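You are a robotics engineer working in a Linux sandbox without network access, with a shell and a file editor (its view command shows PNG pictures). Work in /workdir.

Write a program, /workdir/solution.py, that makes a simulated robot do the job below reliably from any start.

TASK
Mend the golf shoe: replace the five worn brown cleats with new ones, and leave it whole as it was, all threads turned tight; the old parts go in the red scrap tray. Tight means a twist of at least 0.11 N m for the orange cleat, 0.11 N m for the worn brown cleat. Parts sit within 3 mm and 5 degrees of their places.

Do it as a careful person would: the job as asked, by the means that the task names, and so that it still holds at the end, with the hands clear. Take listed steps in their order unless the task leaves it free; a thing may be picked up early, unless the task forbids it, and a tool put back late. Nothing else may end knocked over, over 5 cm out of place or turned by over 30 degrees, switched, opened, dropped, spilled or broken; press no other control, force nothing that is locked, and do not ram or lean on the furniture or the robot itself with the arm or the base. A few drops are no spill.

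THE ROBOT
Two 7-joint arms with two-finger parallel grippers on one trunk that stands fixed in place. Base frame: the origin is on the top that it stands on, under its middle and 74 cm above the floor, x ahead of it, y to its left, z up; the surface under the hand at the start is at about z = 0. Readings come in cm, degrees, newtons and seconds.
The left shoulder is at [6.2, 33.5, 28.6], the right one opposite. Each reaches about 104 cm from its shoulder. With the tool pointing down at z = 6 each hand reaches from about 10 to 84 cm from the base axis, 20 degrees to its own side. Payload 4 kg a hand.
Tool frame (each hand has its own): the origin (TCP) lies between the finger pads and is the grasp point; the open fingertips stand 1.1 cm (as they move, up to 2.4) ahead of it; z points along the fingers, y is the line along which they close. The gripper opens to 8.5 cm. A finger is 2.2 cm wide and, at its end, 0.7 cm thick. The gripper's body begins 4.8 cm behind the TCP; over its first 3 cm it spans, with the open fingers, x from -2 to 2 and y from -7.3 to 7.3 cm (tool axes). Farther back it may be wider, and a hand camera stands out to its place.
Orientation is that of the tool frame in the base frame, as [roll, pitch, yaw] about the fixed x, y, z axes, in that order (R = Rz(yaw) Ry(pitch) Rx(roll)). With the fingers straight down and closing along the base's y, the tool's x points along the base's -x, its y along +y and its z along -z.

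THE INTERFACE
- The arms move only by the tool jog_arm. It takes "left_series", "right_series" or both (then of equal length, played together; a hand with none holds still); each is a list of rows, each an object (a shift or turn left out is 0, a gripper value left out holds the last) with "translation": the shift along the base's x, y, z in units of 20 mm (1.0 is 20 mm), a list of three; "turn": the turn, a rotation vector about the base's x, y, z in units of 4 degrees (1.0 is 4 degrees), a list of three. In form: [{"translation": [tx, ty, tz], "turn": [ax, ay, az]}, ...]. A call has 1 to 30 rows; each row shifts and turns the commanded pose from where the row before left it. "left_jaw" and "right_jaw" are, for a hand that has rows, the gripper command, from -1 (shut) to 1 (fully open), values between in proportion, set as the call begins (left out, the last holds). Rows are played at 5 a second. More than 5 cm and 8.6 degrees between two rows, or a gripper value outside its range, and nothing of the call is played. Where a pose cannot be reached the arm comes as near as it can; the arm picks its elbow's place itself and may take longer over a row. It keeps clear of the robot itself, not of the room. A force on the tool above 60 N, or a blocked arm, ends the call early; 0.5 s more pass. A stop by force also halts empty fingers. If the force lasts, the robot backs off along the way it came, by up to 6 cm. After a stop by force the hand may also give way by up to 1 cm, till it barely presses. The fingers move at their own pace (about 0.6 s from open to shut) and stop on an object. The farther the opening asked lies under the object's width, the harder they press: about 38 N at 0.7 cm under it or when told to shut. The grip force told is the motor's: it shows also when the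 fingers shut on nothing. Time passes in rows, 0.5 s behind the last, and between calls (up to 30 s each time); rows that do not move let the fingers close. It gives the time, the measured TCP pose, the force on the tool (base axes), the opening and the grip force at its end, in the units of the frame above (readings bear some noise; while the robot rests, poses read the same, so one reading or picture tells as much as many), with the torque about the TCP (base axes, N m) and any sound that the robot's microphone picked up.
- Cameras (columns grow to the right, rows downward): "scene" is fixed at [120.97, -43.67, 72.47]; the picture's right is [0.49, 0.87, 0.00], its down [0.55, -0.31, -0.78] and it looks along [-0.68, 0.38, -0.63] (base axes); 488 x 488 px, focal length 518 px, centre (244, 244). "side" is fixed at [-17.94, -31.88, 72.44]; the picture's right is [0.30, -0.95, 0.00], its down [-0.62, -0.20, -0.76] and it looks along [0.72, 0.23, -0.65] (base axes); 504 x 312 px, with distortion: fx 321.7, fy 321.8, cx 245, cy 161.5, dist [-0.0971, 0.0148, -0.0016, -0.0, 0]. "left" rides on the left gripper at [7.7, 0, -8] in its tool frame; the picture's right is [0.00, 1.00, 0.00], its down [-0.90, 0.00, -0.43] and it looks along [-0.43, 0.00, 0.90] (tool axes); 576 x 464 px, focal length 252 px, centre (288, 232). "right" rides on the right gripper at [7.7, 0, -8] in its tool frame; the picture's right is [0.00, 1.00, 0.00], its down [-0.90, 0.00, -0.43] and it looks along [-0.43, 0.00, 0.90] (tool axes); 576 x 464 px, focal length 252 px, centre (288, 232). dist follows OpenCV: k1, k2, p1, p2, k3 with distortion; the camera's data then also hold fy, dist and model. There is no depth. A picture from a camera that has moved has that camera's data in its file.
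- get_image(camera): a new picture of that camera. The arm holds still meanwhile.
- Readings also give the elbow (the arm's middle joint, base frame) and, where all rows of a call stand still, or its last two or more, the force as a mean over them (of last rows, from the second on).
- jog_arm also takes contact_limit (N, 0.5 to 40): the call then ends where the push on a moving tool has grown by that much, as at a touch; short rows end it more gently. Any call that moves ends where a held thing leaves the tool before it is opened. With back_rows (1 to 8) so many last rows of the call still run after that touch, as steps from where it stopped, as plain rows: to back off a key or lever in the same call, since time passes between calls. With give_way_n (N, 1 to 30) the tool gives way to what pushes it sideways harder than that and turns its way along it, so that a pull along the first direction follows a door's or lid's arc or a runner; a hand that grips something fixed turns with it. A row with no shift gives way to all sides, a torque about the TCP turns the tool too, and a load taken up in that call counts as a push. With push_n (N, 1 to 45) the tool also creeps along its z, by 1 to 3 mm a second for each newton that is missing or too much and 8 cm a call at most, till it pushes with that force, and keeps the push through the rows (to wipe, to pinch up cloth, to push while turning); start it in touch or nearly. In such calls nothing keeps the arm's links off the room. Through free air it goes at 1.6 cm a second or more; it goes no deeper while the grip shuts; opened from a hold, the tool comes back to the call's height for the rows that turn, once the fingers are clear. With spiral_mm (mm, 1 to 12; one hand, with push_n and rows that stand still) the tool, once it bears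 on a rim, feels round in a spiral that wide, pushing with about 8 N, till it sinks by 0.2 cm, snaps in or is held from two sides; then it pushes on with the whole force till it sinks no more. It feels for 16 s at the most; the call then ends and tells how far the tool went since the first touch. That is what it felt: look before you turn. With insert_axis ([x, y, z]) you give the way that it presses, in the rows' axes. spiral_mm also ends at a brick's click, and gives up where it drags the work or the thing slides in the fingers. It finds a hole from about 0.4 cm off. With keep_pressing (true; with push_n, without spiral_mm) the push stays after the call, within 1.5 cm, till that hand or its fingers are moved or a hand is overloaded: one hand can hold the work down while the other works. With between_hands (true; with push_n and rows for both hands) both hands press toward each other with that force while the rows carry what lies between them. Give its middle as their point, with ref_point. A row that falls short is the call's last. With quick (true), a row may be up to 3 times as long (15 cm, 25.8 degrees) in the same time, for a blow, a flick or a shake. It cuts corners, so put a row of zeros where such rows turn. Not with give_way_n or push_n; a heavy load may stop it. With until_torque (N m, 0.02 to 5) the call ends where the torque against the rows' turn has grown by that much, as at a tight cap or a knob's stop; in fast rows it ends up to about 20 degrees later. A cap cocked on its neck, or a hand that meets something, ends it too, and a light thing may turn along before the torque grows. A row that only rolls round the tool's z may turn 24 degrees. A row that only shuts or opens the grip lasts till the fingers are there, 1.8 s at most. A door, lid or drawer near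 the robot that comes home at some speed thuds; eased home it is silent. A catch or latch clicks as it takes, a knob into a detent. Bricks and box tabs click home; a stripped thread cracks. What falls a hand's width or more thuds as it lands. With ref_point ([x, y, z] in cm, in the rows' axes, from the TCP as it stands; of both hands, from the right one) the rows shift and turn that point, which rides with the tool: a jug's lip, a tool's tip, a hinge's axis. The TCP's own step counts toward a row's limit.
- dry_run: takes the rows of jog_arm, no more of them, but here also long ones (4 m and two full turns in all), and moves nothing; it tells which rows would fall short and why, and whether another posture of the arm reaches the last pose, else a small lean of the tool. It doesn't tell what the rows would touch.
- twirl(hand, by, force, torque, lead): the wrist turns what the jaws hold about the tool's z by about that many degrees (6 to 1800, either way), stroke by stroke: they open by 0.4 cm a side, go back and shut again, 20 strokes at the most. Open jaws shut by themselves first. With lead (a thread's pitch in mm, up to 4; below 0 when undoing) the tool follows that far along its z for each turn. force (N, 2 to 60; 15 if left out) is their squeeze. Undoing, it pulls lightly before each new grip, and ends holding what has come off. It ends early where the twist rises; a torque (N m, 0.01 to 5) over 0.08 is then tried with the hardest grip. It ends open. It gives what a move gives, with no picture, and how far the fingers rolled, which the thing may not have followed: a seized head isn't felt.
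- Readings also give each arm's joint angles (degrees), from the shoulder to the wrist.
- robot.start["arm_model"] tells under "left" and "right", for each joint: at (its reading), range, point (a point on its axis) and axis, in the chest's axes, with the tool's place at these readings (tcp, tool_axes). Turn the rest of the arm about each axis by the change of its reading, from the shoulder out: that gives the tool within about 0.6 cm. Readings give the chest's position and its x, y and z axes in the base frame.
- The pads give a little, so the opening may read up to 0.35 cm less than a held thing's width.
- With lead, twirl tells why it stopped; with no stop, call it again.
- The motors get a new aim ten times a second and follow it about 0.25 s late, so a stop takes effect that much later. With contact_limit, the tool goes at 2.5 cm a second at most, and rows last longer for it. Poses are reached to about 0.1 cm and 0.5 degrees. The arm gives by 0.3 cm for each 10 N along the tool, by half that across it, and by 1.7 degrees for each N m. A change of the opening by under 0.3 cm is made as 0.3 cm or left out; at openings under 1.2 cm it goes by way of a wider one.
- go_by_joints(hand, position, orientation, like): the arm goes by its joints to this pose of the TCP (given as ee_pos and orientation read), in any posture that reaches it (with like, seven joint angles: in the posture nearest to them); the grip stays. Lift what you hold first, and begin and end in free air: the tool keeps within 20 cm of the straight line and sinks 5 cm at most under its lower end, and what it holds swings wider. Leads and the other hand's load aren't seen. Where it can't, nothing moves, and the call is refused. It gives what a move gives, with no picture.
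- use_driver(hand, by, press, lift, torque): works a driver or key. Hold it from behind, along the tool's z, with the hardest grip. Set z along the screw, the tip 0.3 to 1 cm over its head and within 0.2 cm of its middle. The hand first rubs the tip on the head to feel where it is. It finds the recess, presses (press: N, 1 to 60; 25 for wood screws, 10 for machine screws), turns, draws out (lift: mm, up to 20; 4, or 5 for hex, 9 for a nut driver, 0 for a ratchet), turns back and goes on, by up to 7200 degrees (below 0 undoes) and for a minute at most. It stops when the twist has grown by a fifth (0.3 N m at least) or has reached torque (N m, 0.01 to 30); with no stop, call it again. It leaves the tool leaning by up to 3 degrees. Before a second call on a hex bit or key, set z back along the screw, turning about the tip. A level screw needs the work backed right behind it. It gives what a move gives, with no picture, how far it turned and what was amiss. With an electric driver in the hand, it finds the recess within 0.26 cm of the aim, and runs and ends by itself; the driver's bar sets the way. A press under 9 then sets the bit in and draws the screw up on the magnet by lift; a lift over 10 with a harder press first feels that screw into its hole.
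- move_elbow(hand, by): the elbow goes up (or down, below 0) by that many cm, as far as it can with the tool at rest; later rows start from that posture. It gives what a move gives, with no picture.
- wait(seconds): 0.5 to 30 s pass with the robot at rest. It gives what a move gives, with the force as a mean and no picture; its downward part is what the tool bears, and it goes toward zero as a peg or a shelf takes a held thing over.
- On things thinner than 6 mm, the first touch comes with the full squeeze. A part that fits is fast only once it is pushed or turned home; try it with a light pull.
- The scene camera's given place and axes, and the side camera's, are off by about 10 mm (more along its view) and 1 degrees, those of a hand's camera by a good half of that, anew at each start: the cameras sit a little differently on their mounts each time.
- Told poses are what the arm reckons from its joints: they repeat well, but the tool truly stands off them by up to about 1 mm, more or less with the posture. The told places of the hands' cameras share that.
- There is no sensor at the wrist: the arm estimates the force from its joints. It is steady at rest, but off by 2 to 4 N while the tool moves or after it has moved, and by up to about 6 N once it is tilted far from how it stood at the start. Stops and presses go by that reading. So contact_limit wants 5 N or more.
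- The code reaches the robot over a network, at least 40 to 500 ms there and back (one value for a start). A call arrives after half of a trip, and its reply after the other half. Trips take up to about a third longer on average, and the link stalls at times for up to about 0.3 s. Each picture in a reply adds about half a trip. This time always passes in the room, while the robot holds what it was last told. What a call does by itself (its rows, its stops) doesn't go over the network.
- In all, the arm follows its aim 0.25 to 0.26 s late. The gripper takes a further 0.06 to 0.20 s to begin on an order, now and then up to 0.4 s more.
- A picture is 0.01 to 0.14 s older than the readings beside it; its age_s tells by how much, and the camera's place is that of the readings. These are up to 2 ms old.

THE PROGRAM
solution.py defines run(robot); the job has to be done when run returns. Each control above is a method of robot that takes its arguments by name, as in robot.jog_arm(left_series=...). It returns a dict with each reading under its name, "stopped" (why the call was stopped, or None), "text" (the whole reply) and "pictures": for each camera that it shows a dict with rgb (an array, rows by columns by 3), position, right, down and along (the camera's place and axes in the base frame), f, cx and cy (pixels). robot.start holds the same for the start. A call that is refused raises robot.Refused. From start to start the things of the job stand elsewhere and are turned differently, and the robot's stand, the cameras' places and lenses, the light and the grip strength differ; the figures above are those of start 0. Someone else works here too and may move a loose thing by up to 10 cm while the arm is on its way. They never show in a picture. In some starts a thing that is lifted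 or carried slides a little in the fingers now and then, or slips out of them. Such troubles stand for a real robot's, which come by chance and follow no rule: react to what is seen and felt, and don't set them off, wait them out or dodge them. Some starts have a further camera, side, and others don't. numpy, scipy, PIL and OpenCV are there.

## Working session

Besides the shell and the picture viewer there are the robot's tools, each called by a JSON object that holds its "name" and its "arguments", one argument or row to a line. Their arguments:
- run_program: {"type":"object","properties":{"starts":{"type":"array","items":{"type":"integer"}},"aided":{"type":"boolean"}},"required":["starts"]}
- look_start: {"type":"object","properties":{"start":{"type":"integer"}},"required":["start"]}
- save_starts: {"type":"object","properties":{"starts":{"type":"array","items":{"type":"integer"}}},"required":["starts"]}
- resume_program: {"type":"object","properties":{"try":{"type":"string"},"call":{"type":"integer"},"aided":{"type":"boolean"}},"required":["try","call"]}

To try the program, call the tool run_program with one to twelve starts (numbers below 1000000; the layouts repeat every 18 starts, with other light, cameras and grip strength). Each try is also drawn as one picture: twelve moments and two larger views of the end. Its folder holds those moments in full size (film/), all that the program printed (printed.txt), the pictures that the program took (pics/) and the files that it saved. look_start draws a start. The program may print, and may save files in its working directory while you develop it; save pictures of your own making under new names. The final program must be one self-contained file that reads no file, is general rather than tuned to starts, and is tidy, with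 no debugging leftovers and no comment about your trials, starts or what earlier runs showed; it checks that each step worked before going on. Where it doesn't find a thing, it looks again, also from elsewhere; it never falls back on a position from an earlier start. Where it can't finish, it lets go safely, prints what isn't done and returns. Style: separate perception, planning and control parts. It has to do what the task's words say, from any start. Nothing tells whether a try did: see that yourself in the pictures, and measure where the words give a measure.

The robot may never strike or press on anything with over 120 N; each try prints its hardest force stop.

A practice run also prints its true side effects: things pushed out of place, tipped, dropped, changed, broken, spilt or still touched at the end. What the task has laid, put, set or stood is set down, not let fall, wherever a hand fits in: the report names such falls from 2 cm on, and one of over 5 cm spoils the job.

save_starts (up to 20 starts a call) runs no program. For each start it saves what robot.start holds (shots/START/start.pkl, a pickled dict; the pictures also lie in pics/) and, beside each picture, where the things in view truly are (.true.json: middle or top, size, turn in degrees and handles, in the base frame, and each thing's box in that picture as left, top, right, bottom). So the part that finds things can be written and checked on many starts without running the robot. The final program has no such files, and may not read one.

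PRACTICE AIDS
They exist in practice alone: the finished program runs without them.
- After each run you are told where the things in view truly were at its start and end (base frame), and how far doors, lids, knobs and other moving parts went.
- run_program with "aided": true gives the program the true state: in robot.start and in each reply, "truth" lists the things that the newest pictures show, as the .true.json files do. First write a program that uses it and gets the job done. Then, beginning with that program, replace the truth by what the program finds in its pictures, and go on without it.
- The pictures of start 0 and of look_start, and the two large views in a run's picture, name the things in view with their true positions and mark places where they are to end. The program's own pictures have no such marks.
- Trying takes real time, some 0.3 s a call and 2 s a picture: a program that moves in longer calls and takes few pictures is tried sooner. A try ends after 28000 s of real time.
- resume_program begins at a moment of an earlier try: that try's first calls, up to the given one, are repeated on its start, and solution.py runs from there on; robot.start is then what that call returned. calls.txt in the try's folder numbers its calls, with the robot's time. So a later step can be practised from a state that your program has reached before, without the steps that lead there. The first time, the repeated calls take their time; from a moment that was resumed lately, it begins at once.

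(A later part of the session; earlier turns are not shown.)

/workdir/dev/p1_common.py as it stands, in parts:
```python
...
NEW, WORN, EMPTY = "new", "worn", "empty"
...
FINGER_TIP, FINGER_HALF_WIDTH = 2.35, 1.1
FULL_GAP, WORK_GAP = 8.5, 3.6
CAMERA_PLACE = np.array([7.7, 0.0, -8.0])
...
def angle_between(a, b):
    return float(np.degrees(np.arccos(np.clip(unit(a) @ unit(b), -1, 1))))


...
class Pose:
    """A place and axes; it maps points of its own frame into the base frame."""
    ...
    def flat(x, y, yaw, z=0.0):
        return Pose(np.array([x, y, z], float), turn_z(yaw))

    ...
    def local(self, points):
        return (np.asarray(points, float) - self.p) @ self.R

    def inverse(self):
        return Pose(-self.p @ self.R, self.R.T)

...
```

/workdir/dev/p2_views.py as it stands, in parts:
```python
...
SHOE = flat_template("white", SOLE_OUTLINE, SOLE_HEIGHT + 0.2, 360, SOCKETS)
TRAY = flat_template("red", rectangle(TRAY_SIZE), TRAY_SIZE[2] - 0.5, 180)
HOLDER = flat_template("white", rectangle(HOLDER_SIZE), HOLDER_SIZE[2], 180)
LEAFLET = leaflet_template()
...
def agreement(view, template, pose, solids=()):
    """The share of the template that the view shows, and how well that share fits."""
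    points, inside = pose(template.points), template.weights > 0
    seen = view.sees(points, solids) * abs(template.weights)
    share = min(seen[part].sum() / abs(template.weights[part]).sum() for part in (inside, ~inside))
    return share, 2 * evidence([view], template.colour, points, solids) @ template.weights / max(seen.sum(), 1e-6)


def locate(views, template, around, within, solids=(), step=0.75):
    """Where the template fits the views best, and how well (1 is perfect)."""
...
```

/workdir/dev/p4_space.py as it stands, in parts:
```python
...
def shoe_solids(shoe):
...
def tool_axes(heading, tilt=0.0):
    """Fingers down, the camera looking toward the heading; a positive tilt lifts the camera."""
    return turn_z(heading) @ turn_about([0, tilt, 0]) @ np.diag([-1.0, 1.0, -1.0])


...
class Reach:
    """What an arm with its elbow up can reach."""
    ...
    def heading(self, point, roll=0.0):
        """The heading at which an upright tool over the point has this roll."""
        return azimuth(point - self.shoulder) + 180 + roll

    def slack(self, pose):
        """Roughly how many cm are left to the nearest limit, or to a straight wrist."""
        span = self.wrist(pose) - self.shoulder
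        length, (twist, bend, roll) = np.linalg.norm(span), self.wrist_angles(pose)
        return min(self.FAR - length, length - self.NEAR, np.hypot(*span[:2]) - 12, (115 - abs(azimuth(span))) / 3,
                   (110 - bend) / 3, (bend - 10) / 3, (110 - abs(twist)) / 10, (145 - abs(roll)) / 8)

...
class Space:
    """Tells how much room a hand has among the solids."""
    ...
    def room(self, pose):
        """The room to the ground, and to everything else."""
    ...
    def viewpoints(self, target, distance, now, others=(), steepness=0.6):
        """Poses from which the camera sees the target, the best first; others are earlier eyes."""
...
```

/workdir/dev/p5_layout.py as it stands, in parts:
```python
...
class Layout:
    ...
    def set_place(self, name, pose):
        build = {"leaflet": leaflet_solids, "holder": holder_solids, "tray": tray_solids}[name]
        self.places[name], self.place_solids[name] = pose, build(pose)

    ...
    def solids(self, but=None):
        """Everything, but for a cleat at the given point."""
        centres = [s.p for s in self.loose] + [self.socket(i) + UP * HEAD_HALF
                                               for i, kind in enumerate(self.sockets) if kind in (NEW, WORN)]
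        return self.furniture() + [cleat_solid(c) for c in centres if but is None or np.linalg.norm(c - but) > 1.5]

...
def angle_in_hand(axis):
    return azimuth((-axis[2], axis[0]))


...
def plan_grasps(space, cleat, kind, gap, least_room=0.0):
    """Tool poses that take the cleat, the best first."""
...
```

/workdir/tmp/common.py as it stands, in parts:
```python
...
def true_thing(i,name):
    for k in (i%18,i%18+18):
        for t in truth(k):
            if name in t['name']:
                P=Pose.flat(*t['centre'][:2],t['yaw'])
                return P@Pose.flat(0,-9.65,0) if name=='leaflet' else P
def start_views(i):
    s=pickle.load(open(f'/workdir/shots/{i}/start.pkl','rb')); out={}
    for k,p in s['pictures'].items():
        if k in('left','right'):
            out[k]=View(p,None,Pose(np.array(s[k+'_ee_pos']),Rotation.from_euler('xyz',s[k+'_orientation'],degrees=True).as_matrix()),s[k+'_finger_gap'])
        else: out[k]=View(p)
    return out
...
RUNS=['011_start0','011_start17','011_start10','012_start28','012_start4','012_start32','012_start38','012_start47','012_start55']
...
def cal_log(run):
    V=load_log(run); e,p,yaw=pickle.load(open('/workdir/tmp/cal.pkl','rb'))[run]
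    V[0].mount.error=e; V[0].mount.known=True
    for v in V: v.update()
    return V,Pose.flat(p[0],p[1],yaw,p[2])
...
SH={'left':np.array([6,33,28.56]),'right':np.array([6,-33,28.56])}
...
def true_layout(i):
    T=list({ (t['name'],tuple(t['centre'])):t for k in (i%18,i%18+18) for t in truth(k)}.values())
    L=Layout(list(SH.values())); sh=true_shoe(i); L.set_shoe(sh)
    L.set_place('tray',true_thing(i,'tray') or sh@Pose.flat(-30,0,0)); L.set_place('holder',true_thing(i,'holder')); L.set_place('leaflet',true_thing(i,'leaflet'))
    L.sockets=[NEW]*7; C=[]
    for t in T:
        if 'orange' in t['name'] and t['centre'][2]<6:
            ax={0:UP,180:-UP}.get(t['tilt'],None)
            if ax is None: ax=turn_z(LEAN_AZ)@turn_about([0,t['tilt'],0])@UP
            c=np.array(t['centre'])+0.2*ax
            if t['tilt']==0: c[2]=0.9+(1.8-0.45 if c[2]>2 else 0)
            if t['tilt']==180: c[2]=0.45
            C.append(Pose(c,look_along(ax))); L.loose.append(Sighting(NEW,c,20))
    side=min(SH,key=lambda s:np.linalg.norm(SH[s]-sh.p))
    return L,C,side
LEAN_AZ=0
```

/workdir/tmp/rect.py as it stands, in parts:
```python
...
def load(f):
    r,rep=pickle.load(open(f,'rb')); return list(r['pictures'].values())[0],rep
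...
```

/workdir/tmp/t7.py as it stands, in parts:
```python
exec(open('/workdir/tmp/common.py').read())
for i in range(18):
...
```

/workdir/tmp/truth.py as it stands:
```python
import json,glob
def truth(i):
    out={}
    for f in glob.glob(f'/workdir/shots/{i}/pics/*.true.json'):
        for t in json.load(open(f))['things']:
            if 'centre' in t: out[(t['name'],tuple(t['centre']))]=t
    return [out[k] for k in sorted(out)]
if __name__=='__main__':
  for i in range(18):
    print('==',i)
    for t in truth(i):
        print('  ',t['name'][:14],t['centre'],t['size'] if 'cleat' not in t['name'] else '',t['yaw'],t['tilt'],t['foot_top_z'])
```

```bash
cd /workdir; export OMP_NUM_THREADS=1; python - <<'E'
import re
s=open('tmp/common.py').read()
s=s.replace("L.set_place('holder',true_thing(i,'holder'))","L.set_place('holder',true_thing(i,'holder') or HOLD.get(i%18) or locate([start_views(i%18)['scene']],HOLDER,sh((25,0,0)),18,L.shoe_solids)[0])")
s=s.replace("LEAN_AZ=0","LEAN_AZ=12\nHOLD={0:Pose.flat(78.4,-6.8,12),14:Pose.flat(77.8,-11,27),2:Pose.flat(78,-3.5,0),11:Pose.flat(83,-3.5,0)}")
open('tmp/common.py','w').write(s)
E
cat > tmp/t8.py <<'E'
exec(open('/workdir/tmp/common.py').read())
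for i in map(int,sys.argv[1:]):
    L,C,side=true_layout(i); reach=Reach(SH[side]); o=f"{i} {side[0]} H{L.places['holder'].p[:2].round(0)}{L.places['holder'].yaw:.0f}: "; t=time.time()
    for c in C:
        sp=Space(reach,L.solids(but=c.p))
        g=next(plan_grasps(sp,c,NEW,WORK_GAP),None)
        now=Pose(L.shoe((0,0,30)),tool_axes(reach.heading(L.shoe.p)))
        v=next(sp.viewpoints(c.p,19,now),None); v2=v and next(sp.viewpoints(c.p,18,v,[v(CAMERA_PLACE)]),None)
        vs='V-' if v is None else f"V{angle_between(c.p-v(CAMERA_PLACE),c.p-v2(CAMERA_PLACE)):.0f}"
        if g is None: o+=f"({c.p[0]:.0f},{c.p[1]:.0f}) NONE {vs}| "; continue
        h=g.inverse()@c
        o+=f"({c.p[0]:.0f},{c.p[1]:.0f}) a{angle_in_hand(h.axis):.0f} x{h.p[0]:.2f} d{FINGER_TIP-h.p[2]:.2f} r{sp.room(g)[1]:.1f} s{reach.slack(g):.0f} {vs}| "
    print(o,round(time.time()-t,1),flush=True)
E
(python tmp/t8.py 0 1 2 3 4 5 6 7 8 > tmp/o1 2>&1 &  python tmp/t8.py 9 10 11 12 13 14 15 16 17 > tmp/o2 2>&1; wait); cat tmp/o1 tmp/o2
```

```text
0 r H[78. -7.]12: (63,3) a37 x-0.55 d0.45 r0.7 s2 V52| (65,-12) a0 x0.00 d0.45 r0.1 s10 V37| (65,9) a10 x0.00 d0.45 r1.3 s5 V37| (86,-1) a102 x-0.85 d0.25 r0.1 s3 V46| (93,-4) a45 x-0.60 d0.45 r1.0 s3 V6|  4.8
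1 l H[19.  2.]179: (23,9) a0 x0.00 d0.45 r0.3 s1 V39| (23,16) a-10 x0.00 d0.45 r2.1 s4 V39| (32,-4) a0 x0.00 d0.45 r1.1 s8 V37| (32,4) a-30 x0.50 d0.45 r1.0 s6 V52| (50,-8) a0 x0.00 d0.45 r0.4 s11 V37|  6.7
2 r H[78. -4.]0: (46,-13) a-20 x0.30 d0.45 r2.0 s6 V37| (46,4) a30 x-0.50 d0.45 r0.5 s1 V18| (68,-10) a-10 x0.00 d0.45 r0.8 s1 V37| (72,-12) a0 x0.00 d0.45 r1.2 s3 V37| (82,8) a45 x-0.60 d0.45 r1.3 s6 V40|  6.2
3 r H[85. -5.]0: (54,8) a0 x0.00 d0.45 r0.8 s7 V37| (60,6) a37 x-0.55 d0.45 r1.1 s4 V37| (82,-16) a20 x-0.30 d0.45 r1.4 s5 V52| (94,4) a45 x-0.60 d0.45 r0.2 s0 V6| (97,-9) a52 x-0.60 d0.45 r0.2 s3 V17|  4.1
4 r H[ 65. -14.]14: (47,5) a-20 x0.30 d0.45 r0.6 s6 V37| (55,5) a30 x-0.50 d0.45 r1.0 s3 V37| (61,-18) a0 x0.00 d0.25 r0.1 s6 V37| (76,-12) a-170 x-0.80 d0.20 r1.4 s4 V37| (86,-3) a37 x-0.55 d0.45 r3.0 s5 V46|  6.8
5 r H[77. -5.]1: (56,4) a-20 x0.30 d0.45 r0.0 s5 V33| (65,8) a0 x0.00 d0.45 r1.5 s1 V37| (66,-10) a-10 x0.00 d0.45 r0.5 s2 V37| (80,9) a30 x-0.50 d0.45 r3.0 s4 V46| (87,-16) a30 x-0.50 d0.45 r1.2 s6 V33|  5.5
6 r H[78. -4.]1: (43,-13) a-20 x0.30 d0.45 r1.9 s6 V37| (75,-15) a0 x0.00 d0.45 r1.2 s1 V37| (80,-16) a20 x-0.30 d0.45 r1.4 s6 V52| (82,8) a37 x-0.55 d0.45 r2.2 s5 V40| (89,-2) a45 x-0.60 d0.45 r0.2 s5 V36|  3.3
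7 r H[78. -3.]-180: (59,-15) a0 x0.00 d0.45 r0.4 s11 V37| (72,-11) a0 x0.00 d0.45 r1.0 s2 V37| (82,-16) a20 x-0.30 d0.45 r2.8 s5 V52| (89,2) a37 x-0.55 d0.45 r0.7 s2 V36| (92,-4) a37 x-0.55 d0.45 r1.0 s1 V36|  3.2
8 r H[77. -3.]180: (52,-11) a-30 x0.50 d0.45 r0.7 s6 V52| (62,-15) a0 x0.00 d0.45 r1.2 s11 V37| (62,3) NONE V18| (73,-11) a0 x0.00 d0.45 r1.3 s2 V37| (88,4) a37 x-0.55 d0.45 r1.0 s2 V36|  5.9
9 r H[80. -5.]179: (55,-14) a-10 x0.00 d0.45 r1.3 s7 V37| (74,-14) a0 x0.00 d0.45 r1.6 s2 V37| (76,9) a30 x-0.50 d0.45 r2.8 s5 V33| (82,5) a30 x-0.50 d0.45 r0.9 s3 V40| (93,-3) a45 x-0.60 d0.45 r0.8 s2 V6|  3.2
10 r H[ 32. -53.]-90: (20,-58) a0 x0.00 d0.45 r3.0 s1 V39| (21,-49) a-20 x0.30 d0.45 r1.4 s5 V44| (26,-18) NONE V0| (26,-42) a-30 x0.50 d0.45 r1.0 s6 V47| (40,-42) a0 x0.00 d0.45 r0.7 s4 V39|  3.3
11 r H[83. -4.]0: (55,5) a-20 x0.30 d0.45 r1.0 s5 V37| (66,3) NONE V18| (86,8) a45 x-0.60 d0.45 r1.5 s4 V36| (94,4) a52 x-0.60 d0.45 r0.3 s2 V6| (97,-4) a45 x-0.60 d0.45 r0.9 s-0 V6|  4.3
12 r H[82. -3.]0: (64,7) a-30 x0.50 d0.45 r1.1 s5 V52| (67,-12) a-20 x0.30 d0.45 r1.3 s5 V37| (74,-14) a0 x0.00 d0.45 r2.1 s1 V37| (77,8) a30 x-0.50 d0.45 r1.3 s5 V33| (96,-2) a52 x-0.60 d0.45 r1.0 s0 V6|  3.8
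13 r H[83. -4.]1: (51,5) a-20 x0.30 d0.45 r0.6 s9 V37| (62,7) a30 x-0.50 d0.45 r1.2 s5 V52| (74,7) a37 x-0.55 d0.45 r1.2 s4 V52| (81,-13) a20 x-0.30 d0.45 r1.1 s6 V52| (90,7) a52 x-0.60 d0.45 r0.7 s1 V17|  4.5
14 r H[ 78. -11.]27: (55,8) a-10 x0.00 d0.45 r1.1 s8 V37| (60,-14) a-20 x0.30 d0.45 r2.1 s5 V37| (73,-4) a-170 x-0.80 d0.20 r1.0 s1 V37| (77,7) a30 x-0.50 d0.45 r2.3 s6 V33| (88,0) a37 x-0.55 d0.45 r1.5 s3 V36|  4.8
15 r H[83. -4.]-0: (60,5) a-40 x0.55 d0.45 r0.7 s5 V52| (64,-14) a-20 x0.30 d0.45 r1.8 s6 V37| (66,7) a30 x-0.50 d0.45 r1.4 s3 V37| (73,-12) a0 x0.00 d0.45 r1.7 s2 V37| (87,8) a45 x-0.60 d0.45 r1.4 s3 V17|  5.3
16 r H[63. -7.]0: (47,-12) a-20 x0.30 d0.45 r0.8 s8 V52| (52,-14) a-10 x0.00 d0.45 r0.3 s9 V37| (66,-14) a0 x0.00 d0.45 r0.5 s5 V37| (79,6) a30 x-0.50 d0.45 r3.0 s5 V33| (91,-5) a45 x-0.60 d0.45 r3.0 s4 V36|  5.3
17 l H[22.  4.]-180: (8,5) a-20 x0.30 d0.45 r1.5 s5 V37| (13,-4) a0 x0.00 d0.45 r1.3 s4 V39| (33,-2) a-30 x0.50 d0.45 r1.0 s4 V37| (43,-4) a-30 x0.50 d0.45 r0.7 s9 V52| (45,13) a-20 x0.30 d0.45 r1.3 s8 V37|  6.2
```

```bash
cd /workdir; export OMP_NUM_THREADS=1; cat > tmp/t9.py <<'E'
exec(open('/workdir/tmp/common.py').read())
for i,xy in ((8,(62,3)),(11,(66,3)),(10,(26,-18)),(0,(63,3)),(0,(86,-1)),(2,(46,4)),(5,(56,4)),(3,(94,4)),(11,(97,-4)),(11,(94,4)),(12,(96,-2)),(3,(97,-9))):
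    L,C,side=true_layout(i); c=min(C,key=lambda c:np.linalg.norm(c.p[:2]-xy)); o=f"{i} {c.p} "
    for side in ('right','left'):
        reach=Reach(SH[side])
        for gap,lr in ((3.6,0),(3.1,0),(3.1,-0.3),(3.1,-0.8)):
            sp=Space(reach,L.solids(but=c.p),gap)
            g=next(plan_grasps(sp,c,NEW,gap,lr),None)
            if g: break
        now=Pose(L.shoe((0,0,30)),tool_axes(reach.heading(L.shoe.p)))
        v=next(sp.viewpoints(c.p,19,now),None); v2=v and next(sp.viewpoints(c.p,18,v,[v(CAMERA_PLACE)]),None)
        vs='V-' if v is None else f"V{angle_between(c.p-v(CAMERA_PLACE),c.p-v2(CAMERA_PLACE)):.0f}"
        if g is None: o+=f"{side} NONE {vs}| "; continue
        h=g.inverse()@c
        o+=f"{side} g{gap} {lr} a{angle_in_hand(h.axis):.0f} ax{g.axis} r{sp.room(g)[1]:.1f} s{reach.slack(g):.0f} {vs}| "
    print(o,flush=True)
E
python tmp/t9.py
```

```text
8 [62.4  2.8  0.9] right g3.1 -0.3 a-20 ax[ 0.06 -0.34 -0.94] r0.0 s1 V18| left g3.6 0 a-30 ax[-0.17 -0.47 -0.87] r1.1 s8 V37| 
11 [65.6  3.2  0.9] right g3.1 -0.8 a45 ax[ 0.45 -0.54 -0.71] r-0.2 s2 V18| left g3.6 0 a-30 ax[-0.17 -0.47 -0.87] r1.3 s6 V52| 
10 [ 25.7 -18.    0.9] right NONE V0| left g3.1 -0.3 a20 ax[ 0.34 -0.   -0.94] r-0.2 s5 V0| 
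0 [62.7  3.4  0.9] right g3.6 0 a37 ax[ 0.3  -0.52 -0.8 ] r0.7 s2 V52| left g3.6 0 a-30 ax[-0.25 -0.43 -0.87] r1.7 s6 V37| 
0 [86.17 -0.66  1.2 ] right g3.6 0 a102 ax[ 0.71 -0.19 -0.68] r0.1 s3 V46| left g3.6 0 a87 ax[ 0.51 -0.24 -0.83] r0.1 s4 V40| 
2 [46.   4.2  0.9] right g3.6 0 a30 ax[ 0.25 -0.43 -0.87] r0.5 s1 V18| left g3.6 0 a20 ax[-0.   -0.34 -0.94] r0.1 s5 V0| 
5 [55.7  4.1  0.9] right g3.6 0 a-20 ax[ 0.06 -0.34 -0.94] r0.0 s5 V33| left g3.6 0 a30 ax[ 0.09 -0.49 -0.87] r0.6 s4 V0| 
3 [93.9  3.6  0.9] right g3.6 0 a45 ax[ 0.66  0.24 -0.71] r0.2 s0 V6| left g3.6 0 a45 ax[ 0.66 -0.24 -0.71] r0.0 s3 V6| Traceback (most recent call last):
  File "/workdir/tmp/t9.py", line 12, in <module>
    vs='V-' if v is None else f"V{angle_between(c.p-v(CAMERA_PLACE),c.p-v2(CAMERA_PLACE)):.0f}"
                                                                        ~~^^^^^^^^^^^^^^
TypeError: 'NoneType' object is not callable
```

```bash
cd /workdir; cat dev/base.py dev/e7.py dev/e8.py; cat runs/010_start0/printed.txt | cut -c1-260 | head -60
```

```text
import numpy as np, pickle, time
from scipy.spatial.transform import Rotation as Rot

def down(yaw=0.0, tilt=0.0):
    """yaw: heading of the camera's view (0: camera toward the robot, looking +x)."""
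    return (Rot.from_euler('z', yaw, degrees=True) * Rot.from_euler('y', tilt, degrees=True)).as_matrix() @ np.diag([-1., 1., -1.])

class A:
    def __init__(s, robot, hand):
        s.r = robot; s.h = hand; s.take(robot.start); s.n = 0
    def take(s, rep):
        s.rep = rep
        s.p = np.array(rep[s.h + '_ee_pos']); s.R = Rot.from_euler('xyz', rep[s.h + '_orientation'], degrees=True).as_matrix()
        return rep
    def show(s, tag=''):
        r = s.rep; h = s.h
        print(tag, 't', r['t'], 'p', r[h + '_ee_pos'], 'o', r[h + '_orientation'], 'F', r[h + '_force'], 'M', r[h + '_moment'], 'gap', r[h + '_finger_gap'], r[h + '_grip_force'], 'q', r[h + '_joint angles'], 'stop', r['stopped'], flush=True)
    def jog(s, rows, jaw=None, **k):
        if jaw is not None: k[s.h + '_jaw'] = jaw
        k[s.h + '_series'] = rows
        return s.take(s.r.jog_arm(**k))
    def move(s, p=None, R=None, jaw=None, step=3.0, ang=7.0, **k):
        p = s.p if p is None else np.array(p, float); R = s.R if R is None else R
        d = p - s.p; w = Rot.from_matrix(R @ s.R.T).as_rotvec(degrees=True)
        n = int(max(1, np.ceil(np.linalg.norm(d) / step), np.ceil(np.linalg.norm(w) / ang)))
        rows = [{'translation': list(d / n / 2), 'turn': list(w / n / 4)}] * n
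        for i in range(0, n, 30):
            s.jog(rows[i:i + 30], jaw, **k)
            if s.rep['stopped']: break
        return s.rep
    def jaw(s, gap):
        return s.jog([{}] * 3, gap / 8.5 * 2 - 1)
    def pic(s, tag, cam=None):
        r = s.r.get_image(camera=cam or s.h)
        pickle.dump((r, s.rep), open(f'{tag}.pkl', 'wb'))
        return r
def near(rep, p, r=1.5):
    return [(t['name'][:4], t['centre'], t['yaw'], t['tilt']) for t in rep.get('truth', []) if 'centre' in t and np.linalg.norm(np.array(t['centre'][:2]) - p[:2]) < r]
def roll(a, deg, dz=0.0, per=20, **k):
    n = int(np.ceil(abs(deg) / per))
    return a.jog([{'translation': [0, 0, dz / n / 2], 'turn': [0, 0, deg / n / 4]}] * n, **k)
def extra(rep):
    return [l for l in rep['text'].split('\n') if not l.startswith(('left', 'right_', 'chest', 't:'))]
def run(robot):
    a = A(robot, 'right'); l = A(robot, 'left')
    def dr(arm, p, R):
        d = np.array(p) - arm.p; w = Rot.from_matrix(R @ arm.R.T).as_rotvec(degrees=True)
        t = time.time()
        r = robot.dry_run(**{arm.h + '_series': [{'translation': list(d / 8), 'turn': list(w / 16)}] * 4})
        print('dry', p, {k: v for k, v in r.items() if k != 'truth'}, time.time() - t)
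    dr(a, [50, -20, 20], down(0)); dr(a, [95, -5, 3], down(0)); dr(a, [7.8, 4.6, 3], down(0)); dr(a, [50, -20, 20], down(120)); dr(l, [7.8, 4.6, 3], down(0))
    l.move([40, 10, 45], down(0)); l.move([40, 10, 45], down(-90, -65)); l.show()
    a.move([42, -20, 35], down(0), jaw=-0.2); a.show(); l.pic('g0')
    a.move([42, -20, 35], down(-90)); a.show(); l.pic('g1')
    a.jaw(8.5); l.pic('g2')
    a.jaw(2.5); l.pic('g3')
    l.move([35, 25, 45], down(0))
    a.move([50, -25, 30], down(-100), jaw=1); a.move([50, -25, 30], down(-200)); a.move([50, -25, 30], down(-270)); a.show()
    a.move([50, -20, 12], down(-270, -20)); a.show(); a.pic('s0')
    a.move([66, -20, 12], down(-270, -20)); a.show(); a.pic('s1')
    a.move([34, -20, 12], down(-270, -20)); a.show(); a.pic('s2')
    a.move([50, -25, 30], down(-270)); a.move([50, -25, 30], down(-180)); a.show()
    a.move([50, -25, 20], down(-90, 40)); a.show();
    a.move([50, -20, 8], down(-90, 70)); a.show(); a.pic('s3')
    a.move([50, -25, 30], down(-160, 20)); a.show()
    a.move([78, -3, 20], down(-160, 40)); a.show(); a.pic('f0')
    a.move([80, -3, 7], down(-160, 45)); a.show(); a.pic('f1')
    a.move([82, -1, 6], down(-160, 45)); a.show(); a.pic('f2')
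    a.move([60, -20, 30], down(-160, 20)); a.move([30, -3.5, 30], down(-90, 0)); a.show()
    a.move([26, -3.5, 10], down(0, -20)); a.show(); a.pic('s4')
    a.move([30, 0, 30], down(-170, -30)); a.show(); a.pic('p0')
def held(a, S, deg, per=1.0, gap=0):
    a.jaw(gap); m0 = a.rep['right_moment'][2]; g = (a.rep['right_finger_gap'], a.rep['right_grip_force'])
    roll(a, deg, deg / 900 * 0, per=max(per, abs(deg) / 30)); m1 = a.rep['right_moment'][2]
    a.take(a.r.wait(seconds=1)); m2 = a.rep['right_moment'][2]
    a.jaw(3.2); m3 = a.rep['right_moment'][2]
    print(deg, g, 'Mz', m0, m1, m2, m3, 'held %.2f' % (m2 - m3), near(a.pic('x'), S)[0][1:3], extra(a.rep)[1:], flush=True)
def run(robot):
    a = A(robot, 'right')
    S = np.array([57.5, -6.7, 0])
    for d in [-3, -3, -3, -3, -6, 3, 3, 5, 5, 5, 5, -10, -10, -10]:
        held(a, S, d)
    for g in [2.35, 2.25, 2.1, 1.9, 0]:
        held(a, S, -15, gap=g)
    held(a, S, 3)
    a.move(a.p + [0, 0, 4])
    S = np.array([52, -6.6, 0])
    a.move(S + [0, 0, 18], down(-90)); a.move(S + [0, 0, 14.98], down(-90), step=0.5)
    for d in [3, 3, 5, 5, 5, 10, -10, -10, -10, -5]:
        held(a, S, d)
    a.move(a.p + [0, 0, 4])
    S = np.array([52, -0.4, 0])
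    a.move(S + [0, 0, 18], down(-90)); a.move(S + [0, 0, 14.98], down(-90), step=0.5)
    a.take(robot.twirl(hand='right', by=-420, force=30, lead=-4.0)); a.show('twirl'); print(extra(a.rep)); print(near(a.pic(f'tw'), S))
-3 (2.35, 37.6) Mz -0.12 0.25 0.09 -0.14 held 0.23 ([57.5, -6.7, 12.7], -147.0) []
-3 (2.41, 37.4) Mz -0.07 0.56 0.28 -0.13 held 0.41 ([57.5, -6.7, 12.7], -147.0) []
-3 (2.41, 37.8) Mz -0.06 0.34 0.3 -0.14 held 0.44 ([57.5, -6.7, 12.7], -147.0) []
-3 (2.44, 37.7) Mz -0.12 0.38 0.32 -0.1 held 0.42 ([57.5, -6.7, 12.7], -147.0) []
-6 (2.44, 37.6) Mz -0.09 0.35 -0.09 -0.19 held 0.10 ([57.5, -6.7, 12.7], -147.0) []
3 (2.44, 37.7) Mz -0.19 -0.42 -0.32 -0.26 held -0.06 ([57.5, -6.7, 12.7], -145.0) []
3 (2.44, 38.4) Mz -0.26 -0.38 -0.38 -0.11 held -0.27 ([57.5, -6.7, 12.7], -142.0) []
5 (2.44, 37.8) Mz -0.12 -0.3 -0.3 -0.13 held -0.17 ([57.5, -6.7, 12.7], -137.0) []
5 (2.44, 37.9) Mz -0.16 -0.24 -0.22 -0.13 held -0.09 ([57.5, -6.7, 12.8], -133.0) []
5 (2.44, 38.1) Mz -0.09 -0.23 -0.2 -0.14 held -0.06 ([57.5, -6.7, 12.8], -128.0) []
5 (2.44, 38.3) Mz -0.11 -0.21 -0.2 -0.13 held -0.07 ([57.5, -6.7, 12.8], -123.0) []
-10 (2.44, 37.6) Mz -0.13 0.1 0.08 -0.04 held 0.12 ([57.5, -6.7, 12.8], -133.0) []
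-10 (2.44, 38.0) Mz -0.01 0.08 0.07 -0.09 held 0.16 ([57.5, -6.7, 12.7], -143.0) []
-10 (2.44, 37.6) Mz -0.1 0.25 -0.14 -0.15 held 0.01 ([57.5, -6.7, 12.7], -147.0) []
-15 (2.44, 1.7) Mz -0.16 -0.21 -0.2 -0.22 held 0.02 ([57.5, -6.7, 12.7], -147.0) []
-15 (2.41, 36.0) Mz -0.21 0.14 -0.05 -0.07 held 0.02 ([57.5, -6.7, 12.7], -147.0) []
-15 (2.44, 17.5) Mz -0.08 0.23 0.1 -0.07 held 0.17 ([57.5, -6.7, 12.7], -147.0) []
-15 (2.41, 18.3) Mz -0.08 -0.06 -0.2 -0.24 held 0.04 ([57.5, -6.7, 12.7], -147.0) []
-15 (2.44, 37.3) Mz -0.25 0.41 0.2 -0.16 held 0.36 ([57.5, -6.7, 12.7], -147.0) []
3 (2.41, 37.3) Mz -0.14 -0.4 -0.38 -0.2 held -0.18 ([57.5, -6.7, 12.7], -145.0) []
3 (0.0, 30.7) Mz 0.03 -0.06 -0.07 -0.06 held -0.01 ([52.0, -6.6, 12.7], 0.0) []
3 (0.0, 30.5) Mz -0.07 0.0 0.0 0.0 held 0.00 ([52.0, -6.6, 12.7], 0.0) []
5 (0.0, 30.6) Mz 0.0 -0.09 -0.09 -0.1 held 0.01 ([52.0, -6.6, 12.7], 0.0) []
5 (0.0, 30.5) Mz -0.1 -0.12 -0.13 -0.08 held -0.05 ([52.0, -6.6, 12.7], 0.0) []
5 (0.0, 30.3) Mz -0.07 -0.07 -0.07 -0.07 held 0.00 ([52.0, -6.6, 12.7], 0.0) []
10 (0.0, 29.9) Mz -0.06 -0.19 -0.19 -0.19 held 0.00 ([52.0, -6.6, 12.7], 0.0) []
-10 (0.0, 30.2) Mz -0.17 -0.05 -0.05 -0.06 held 0.01 ([52.0, -6.6, 12.7], 0.0) []
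-10 (0.0, 30.7) Mz -0.05 -0.02 -0.01 -0.02 held 0.01 ([52.0, -6.6, 12.7], 0.0) []
-10 (0.0, 30.6) Mz -0.01 0.03 0.02 0.02 held 0.00 ([52.0, -6.6, 12.7], 0.0) []
-5 (0.0, 30.6) Mz 0.02 0.02 0.02 0.01 held 0.01 ([52.0, -6.6, 12.7], 0.0) []
twirl t 447.2 p [55.4, -6.61, 22.59] o [-179.9, 0.5, 172.5] F [-0.6, 0.1, 0.0] M [-0.36, -0.26, -0.12] gap 0.0 30.3 q [61.7, 62.8, 94.3, 70.0, -65.3, 102.1, -175.4] stop the jaws are shut, and hold nothing
['fingers rolled: 0.0', 'strokes: 0', 'stopped: the jaws are shut, and hold nothing']
[('worn', [52.0, -0.4, 12.7], 0.0, 0)]
```

```bash
cd /workdir; cat runs/009_start14/printed.txt | cut -c1-260 | head -40; head -c 1500 runs/012_start4/calls.txt; python - <<'E'
import pickle
s=pickle.load(open('shots/0/start.pkl','rb'))
print(s.keys()); print({k:v for k,v in s['pictures']['right'].items() if k!='rgb'})
E
```

```text
dry [50, -20, 20] {'stopped': None, 'text': 'every row is in reach', 'every row is in reach': '', 'pictures': {}} 0.12239837646484375
dry [95, -5, 3] {'stopped': None, 'text': 'right hand would fall short: row 3, 4 (row 3: joint 4 at its end (1 is at the shoulder); short by 9.9 cm and 0.0 degrees; no clear posture reaches the last pose from here)', 'right hand would fall short': 'row 3, 4 (r
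dry [7.8, 4.6, 3] {'stopped': None, 'text': 'every row is in reach', 'every row is in reach': '', 'pictures': {}} 0.12338757514953613
dry [50, -20, 20] {'stopped': None, 'text': 'right hand would fall short: row 3, 4 (row 3: joint 6, 7 at its end (1 is at the shoulder); short by 2.0 cm and 18.0 degrees; another posture of the arm reaches the last pose)', 'right hand would fall short': 'row 3
dry [7.8, 4.6, 3] {'stopped': None, 'text': 'every row is in reach', 'every row is in reach': '', 'pictures': {}} 0.12490415573120117
 t 8.2 p [39.93, 9.99, 44.97] o [-179.8, 65.4, 90.3] F [4.2, 2.6, 0.2] M [-0.17, 0.3, -0.37] gap 8.51 0.1 q [-27.1, 87.5, -154.1, 105.4, 65.2, 83.7, 175.4] stop None
 t 9.6 p [41.98, -19.97, 35.01] o [-179.9, 0.2, 179.8] F [0.4, -2.3, -1.3] M [0.29, -0.01, 0.07] gap 3.36 0.0 q [-27.4, 20.2, -66.5, 86.5, 18.7, 85.3, 140.6] stop None
 t 13.0 p [42.01, -20.04, 34.99] o [-179.9, -0.2, 89.9] F [1.9, -0.9, -0.1] M [0.12, 0.38, 0.07] gap 3.36 0.0 q [-14.8, 14.1, -44.3, 86.7, 9.7, 83.3, 60.2] stop None
 t 28.5 p [49.95, -24.97, 29.91] o [179.9, 0.3, -89.9] F [-0.4, -0.9, -0.2] M [0.2, -0.06, -0.01] gap 8.51 0.1 q [8.4, 19.7, -2.3, 83.8, 0.5, 76.5, -100.6] stop None
 t 30.5 p [50.03, -19.96, 11.99] o [179.8, 19.8, -90.1] F [-0.3, -1.0, -1.9] M [0.37, -0.1, 0.0] gap 8.51 0.1 q [-5.1, 33.4, -12.1, 103.9, -19.3, 43.3, -80.9] stop None
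 t 32.6 p [65.98, -20.08, 11.94] o [-179.9, 20.1, -90.0] F [-0.3, -0.9, -0.7] M [-0.02, 0.09, -0.06] gap 8.51 0.0 q [-2.2, 50.4, -8.9, 67.7, -15.0, 61.7, -86.3] stop None
 t 35.5 p [33.9, -19.96, 12.1] o [-179.8, 20.0, -90.0] F [-0.1, -1.6, -0.9] M [0.23, -0.01, 0.02] gap 8.51 0.1 q [-12.0, 19.2, -20.7, 132.9, -27.8, 29.1, -73.1] stop None
 t 41.3 p [49.92, -24.9, 29.99] o [179.8, -0.2, 0.0] F [1.0, -2.7, -2.0] M [0.44, 0.13, 0.04] gap 8.51 0.0 q [-7.2, 21.7, -25.9, 83.3, 9.8, 77.1, -19.3] stop None
 t 44.7 p [50.08, -25.07, 20.04] o [179.9, -40.0, 90.2] F [-1.5, -2.0, -1.3] M [0.45, -0.12, 0.14] gap 8.51 0.1 q [-50.2, 46.4, -59.1, 98.3, -2.0, 54.2, 92.2] stop None
 t 46.4 p [49.97, -19.99, 7.98] o [179.9, -69.7, 90.2] F [-0.3, -2.8, -1.7] M [0.37, 0.04, -0.06] gap 8.51 0.1 q [-54.6, 83.8, -60.8, 98.8, -2.9, 44.3, 112.2] stop None
 t 49.9 p [50.02, -25.12, 30.1] o [-179.9, -19.9, 19.9] F [0.3, -0.5, -1.0] M [0.07, 0.02, 0.06] gap 8.51 0.0 q [-12.9, 8.0, -22.6, 103.4, -1.0, 49.7, 11.5] stop None
 t 53.2 p [77.96, -3.05, 19.83] o [179.8, -40.1, 20.1] F [0.0, -1.2, -1.4] M [0.27, -0.21, 0.21] gap 8.51 0.2 q [19.5, 46.1, -7.5, 71.5, 18.8, 23.4, -17.4] stop None
 t 55.0 p [80.06, -3.03, 7.05] o [179.8, -45.0, 20.0] F [0.2, -1.6, -0.9] M [0.23, -0.08, 0.16] gap 8.51 0.1 q [24.5, 57.8, 3.2, 76.8, 18.8, 0.6, -22.7] stop None
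 t 55.9 p [81.99, -0.89, 5.98] o [179.9, -44.9, 20.0] F [0.3, -2.7, -2.3] M [0.29, -0.12, 0.31] gap 8.51 0.0 q [25.1, 61.5, 2.5, 69.6, 18.4, 4.4, -22.7] stop None
 t 62.4 p [30.03, -3.51, 29.98] o [-180.0, 0.5, 90.0] F [2.3, -0.7, -1.4] M [0.07, 0.29, 0.13] gap 8.51 0.1 q [16.1, 16.0, -45.1, 94.3, 11.9, 75.1, 26.8] stop None
 t 65.8 p [25.95, -3.45, 9.99] o [-179.7, 19.8, 179.8] F [1.3, -2.7, -0.2] M [0.31, 0.19, 0.17] gap 8.51 0.0 q [37.9, 32.4, -46.4, 128.0, 65.8, 47.5, 46.2] stop None
 t 71.6 p [30.06, 0.02, 29.94] o [179.7, 29.8, 9.9] F [0.7, -1.3, -2.3] M [0.01, 0.11, -0.13] gap 8.51 0.0 q [33.3, 33.5, -16.5, 70.7, -9.1, 100.5, -38.8] stop None
1 0.3 s dry_run
2 5.0 s jog_arm
3 6.8 s jog_arm
4 6.9 s dry_run
5 13.4 s jog_arm
6 14.4 s jog_arm
7 14.4 s get_image
8 14.6 s dry_run
9 17.1 s jog_arm
10 17.1 s get_image
11 17.2 s dry_run
12 20.0 s jog_arm
13 20.1 s get_image
14 20.2 s dry_run
15 22.3 s jog_arm
16 22.4 s get_image
17 22.5 s dry_run
18 24.6 s jog_arm
19 24.6 s get_image
20 25.1 s dry_run
21 27.8 s jog_arm
22 27.9 s get_image
23 28.0 s dry_run
24 30.7 s jog_arm
25 30.8 s get_image
26 30.9 s dry_run
27 37.1 s jog_arm
28 37.1 s get_image
29 37.2 s dry_run
30 38.8 s jog_arm
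31 38.8 s get_image
32 39.0 s dry_run
33 45.5 s jog_arm
34 48.7 s jog_arm
35 48.7 s get_image
36 48.9 s dry_run
37 54.8 s jog_arm
38 54.8 s get_image
39 55.0 s dry_run
40 57.7 s jog_arm
41 57.8 s get_image
42 57.9 s dry_run
43 63.7 s jog_arm
44 65.4 s move_elbow
45 65.4 s get_image
46 65.6 s dry_run
47 71.9 s jog_arm
48 72.0 s get_image
49 72.1 s dry_run
50 78.5 s jog_arm
51 78.5 s get_image
52 78.9 s dry_run
53 85.5 s jog_arm
54 87.5 s jog_arm
55 87.5 s get_image
56 87.8 s dry_run
57 91.3 s jog_arm
58 91.4 s get_image
59 91.5 s dry_run
60 93.7 s jog_arm
61 93.7 s get_image
62 93.8 s dry_run
63 96.2 s jog_arm
64 96.2 s get_image
65 96.3 s dry_run
66 100.9 s jog_arm
67 100.9 s get_image
68 101.0 s dry_run
69 106.0 s jog_arm
70 106.0 s get_image
71 106.1 s dry_run
72 109.0 s jog_arm
73 112.0 s move_elbow
74 112.0 s get_image
dict_keys(['stopped', 'text', 't', 'left_ee_pos', 'left_orientation', 'left_force', 'left_moment', 'left_finger_gap', 'left_grip_force', 'left_joint angles', 'left_elbow', 'right_ee_pos', 'right_orientation', 'right_force', 'right_moment', 'right_finger_gap', 'right_grip_force', 'right_joint angles', 'right_elbow', 'chest position', 'chest axes', 'pictures', 'arm_model'])
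{'position': array([ 33.02, -21.52,  46.05]), 'right': array([1.7e-03, 1.0e+00, 2.0e-04]), 'down': array([ 0.9019, -0.0016,  0.4319]), 'along': array([ 4.319e-01, -5.000e-04, -9.019e-01]), 'f': 251.9, 'cx': 288.0, 'cy': 232.0, 'age_s': 0.033}
```

```bash
cd /workdir; export OMP_NUM_THREADS=1; cat > tmp/t10.py <<'E'
exec(open('/workdir/tmp/common.py').read())
for run in RUNS[int(sys.argv[1])::2]:
    V,sh=cal_log(run); high=[v for v in V if v.tag=='high']; S=shoe_solids(sh)
    tt={t['name']:t for v in V for t in v.truth or [] if 'centre' in t}
    lf=Pose.flat(*tt['leaflet']['centre'][:2],tt['leaflet']['yaw'])@Pose.flat(0,-9.65,0)
    o=run+' shoe %.2f'%locate(high,SHOE,sh.p,5)[1]
    for n,vs in (('high',high),('all',[v for v in V if v.tag in('high','cal')])):
        P,s=locate(vs,LEAFLET,sh.p,45,S); ends=lf.local(P([(-21,0,0),(21,0,0)]))
        o+=f' | {n} {s:.2f} dx {ends[:,0].mean():.1f} dy {ends[:,1].round(1)}'
    H,s=locate(high,HOLDER,sh((25,0,0)),18,S); T,s2=locate(high,TRAY,sh.p,45,S)
    o+=f' | holder {s:.2f} tray {s2:.2f}'
    for n,tp,P in (('L',LEAFLET,lf),('H',HOLDER,H),('T',TRAY,T)):
        a=[agreement(v,tp,P,S) for v in V]; a=[f for s,f in a if s>0.4]; o+=f' {n} {min(a,default=0):.2f}/{np.median(a or [0]):.2f}'
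    print(o,flush=True)
E
(python tmp/t10.py 0 > tmp/o1 2>&1 &  python tmp/t10.py 1 > tmp/o2 2>&1; wait); cat tmp/o1 tmp/o2
```

```text
011_start0 shoe 0.93 | high 0.75 dx -0.1 dy [-0.1  0.1] | all 0.75 dx -0.1 dy [-0.1  0.1] | holder 0.99 tray 0.98 L 0.72/0.86 H 0.88/0.99 T 0.72/0.91
011_start10 shoe 0.94 | high 0.77 dx -0.1 dy [0.4 0.6] | all 0.82 dx -0.1 dy [0.4 0.6] | holder 0.98 tray 0.91 L 0.73/0.89 H 0.61/0.98 T 0.75/1.00
012_start4 shoe 0.90 | high 0.73 dx 0.6 dy [0.3 0.1] | all 0.72 dx 0.3 dy [-0.3  0.5] | holder 0.94 tray 0.96 L 0.66/0.80 H 0.89/0.96 T 0.82/0.94
012_start38 shoe 0.91 | high 0.63 dx 1.9 dy [-0.4  2.2] | all 0.70 dx 0.2 dy [0.8 0.7] | holder 0.99 tray 0.97 L 0.65/0.76 H 0.89/0.98 T 0.81/0.97
012_start55 shoe 0.92 | high 0.65 dx -0.4 dy [-0.4  0.7] | all 0.74 dx 0.3 dy [0.4 0.6] | holder 0.98 tray 0.94 L 0.60/0.77 H 0.78/0.96 T 0.73/0.95
011_start17 shoe 0.88 | high 0.71 dx -0.4 dy [-0.1  0.1] | all 0.74 dx 0.0 dy [-0.   0.1] | holder 0.98 tray 0.93 L 0.65/0.87 H 0.85/0.97 T 0.92/0.96
012_start28 shoe 0.91 | high 0.70 dx 0.3 dy [0.3 0.8] | all 0.70 dx 0.3 dy [0.4 0.8] | holder 0.98 tray 0.96 L 0.63/0.72 H 0.84/0.98 T 0.78/0.93
012_start32 shoe 0.93 | high 0.76 dx -0.7 dy [ 0.4 -0.2] | all 0.76 dx -0.9 dy [ 0.5 -0.4] | holder 0.95 tray 0.97 L 0.69/0.74 H 0.77/0.94 T 0.72/0.95
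012_start47 shoe 0.92 | high 0.73 dx 0.5 dy [0.3 0.3] | all 0.73 dx 0.5 dy [0.3 0.3] | holder 0.99 tray 0.98 L 0.68/0.78 H 0.94/0.98 T 0.79/0.97
```

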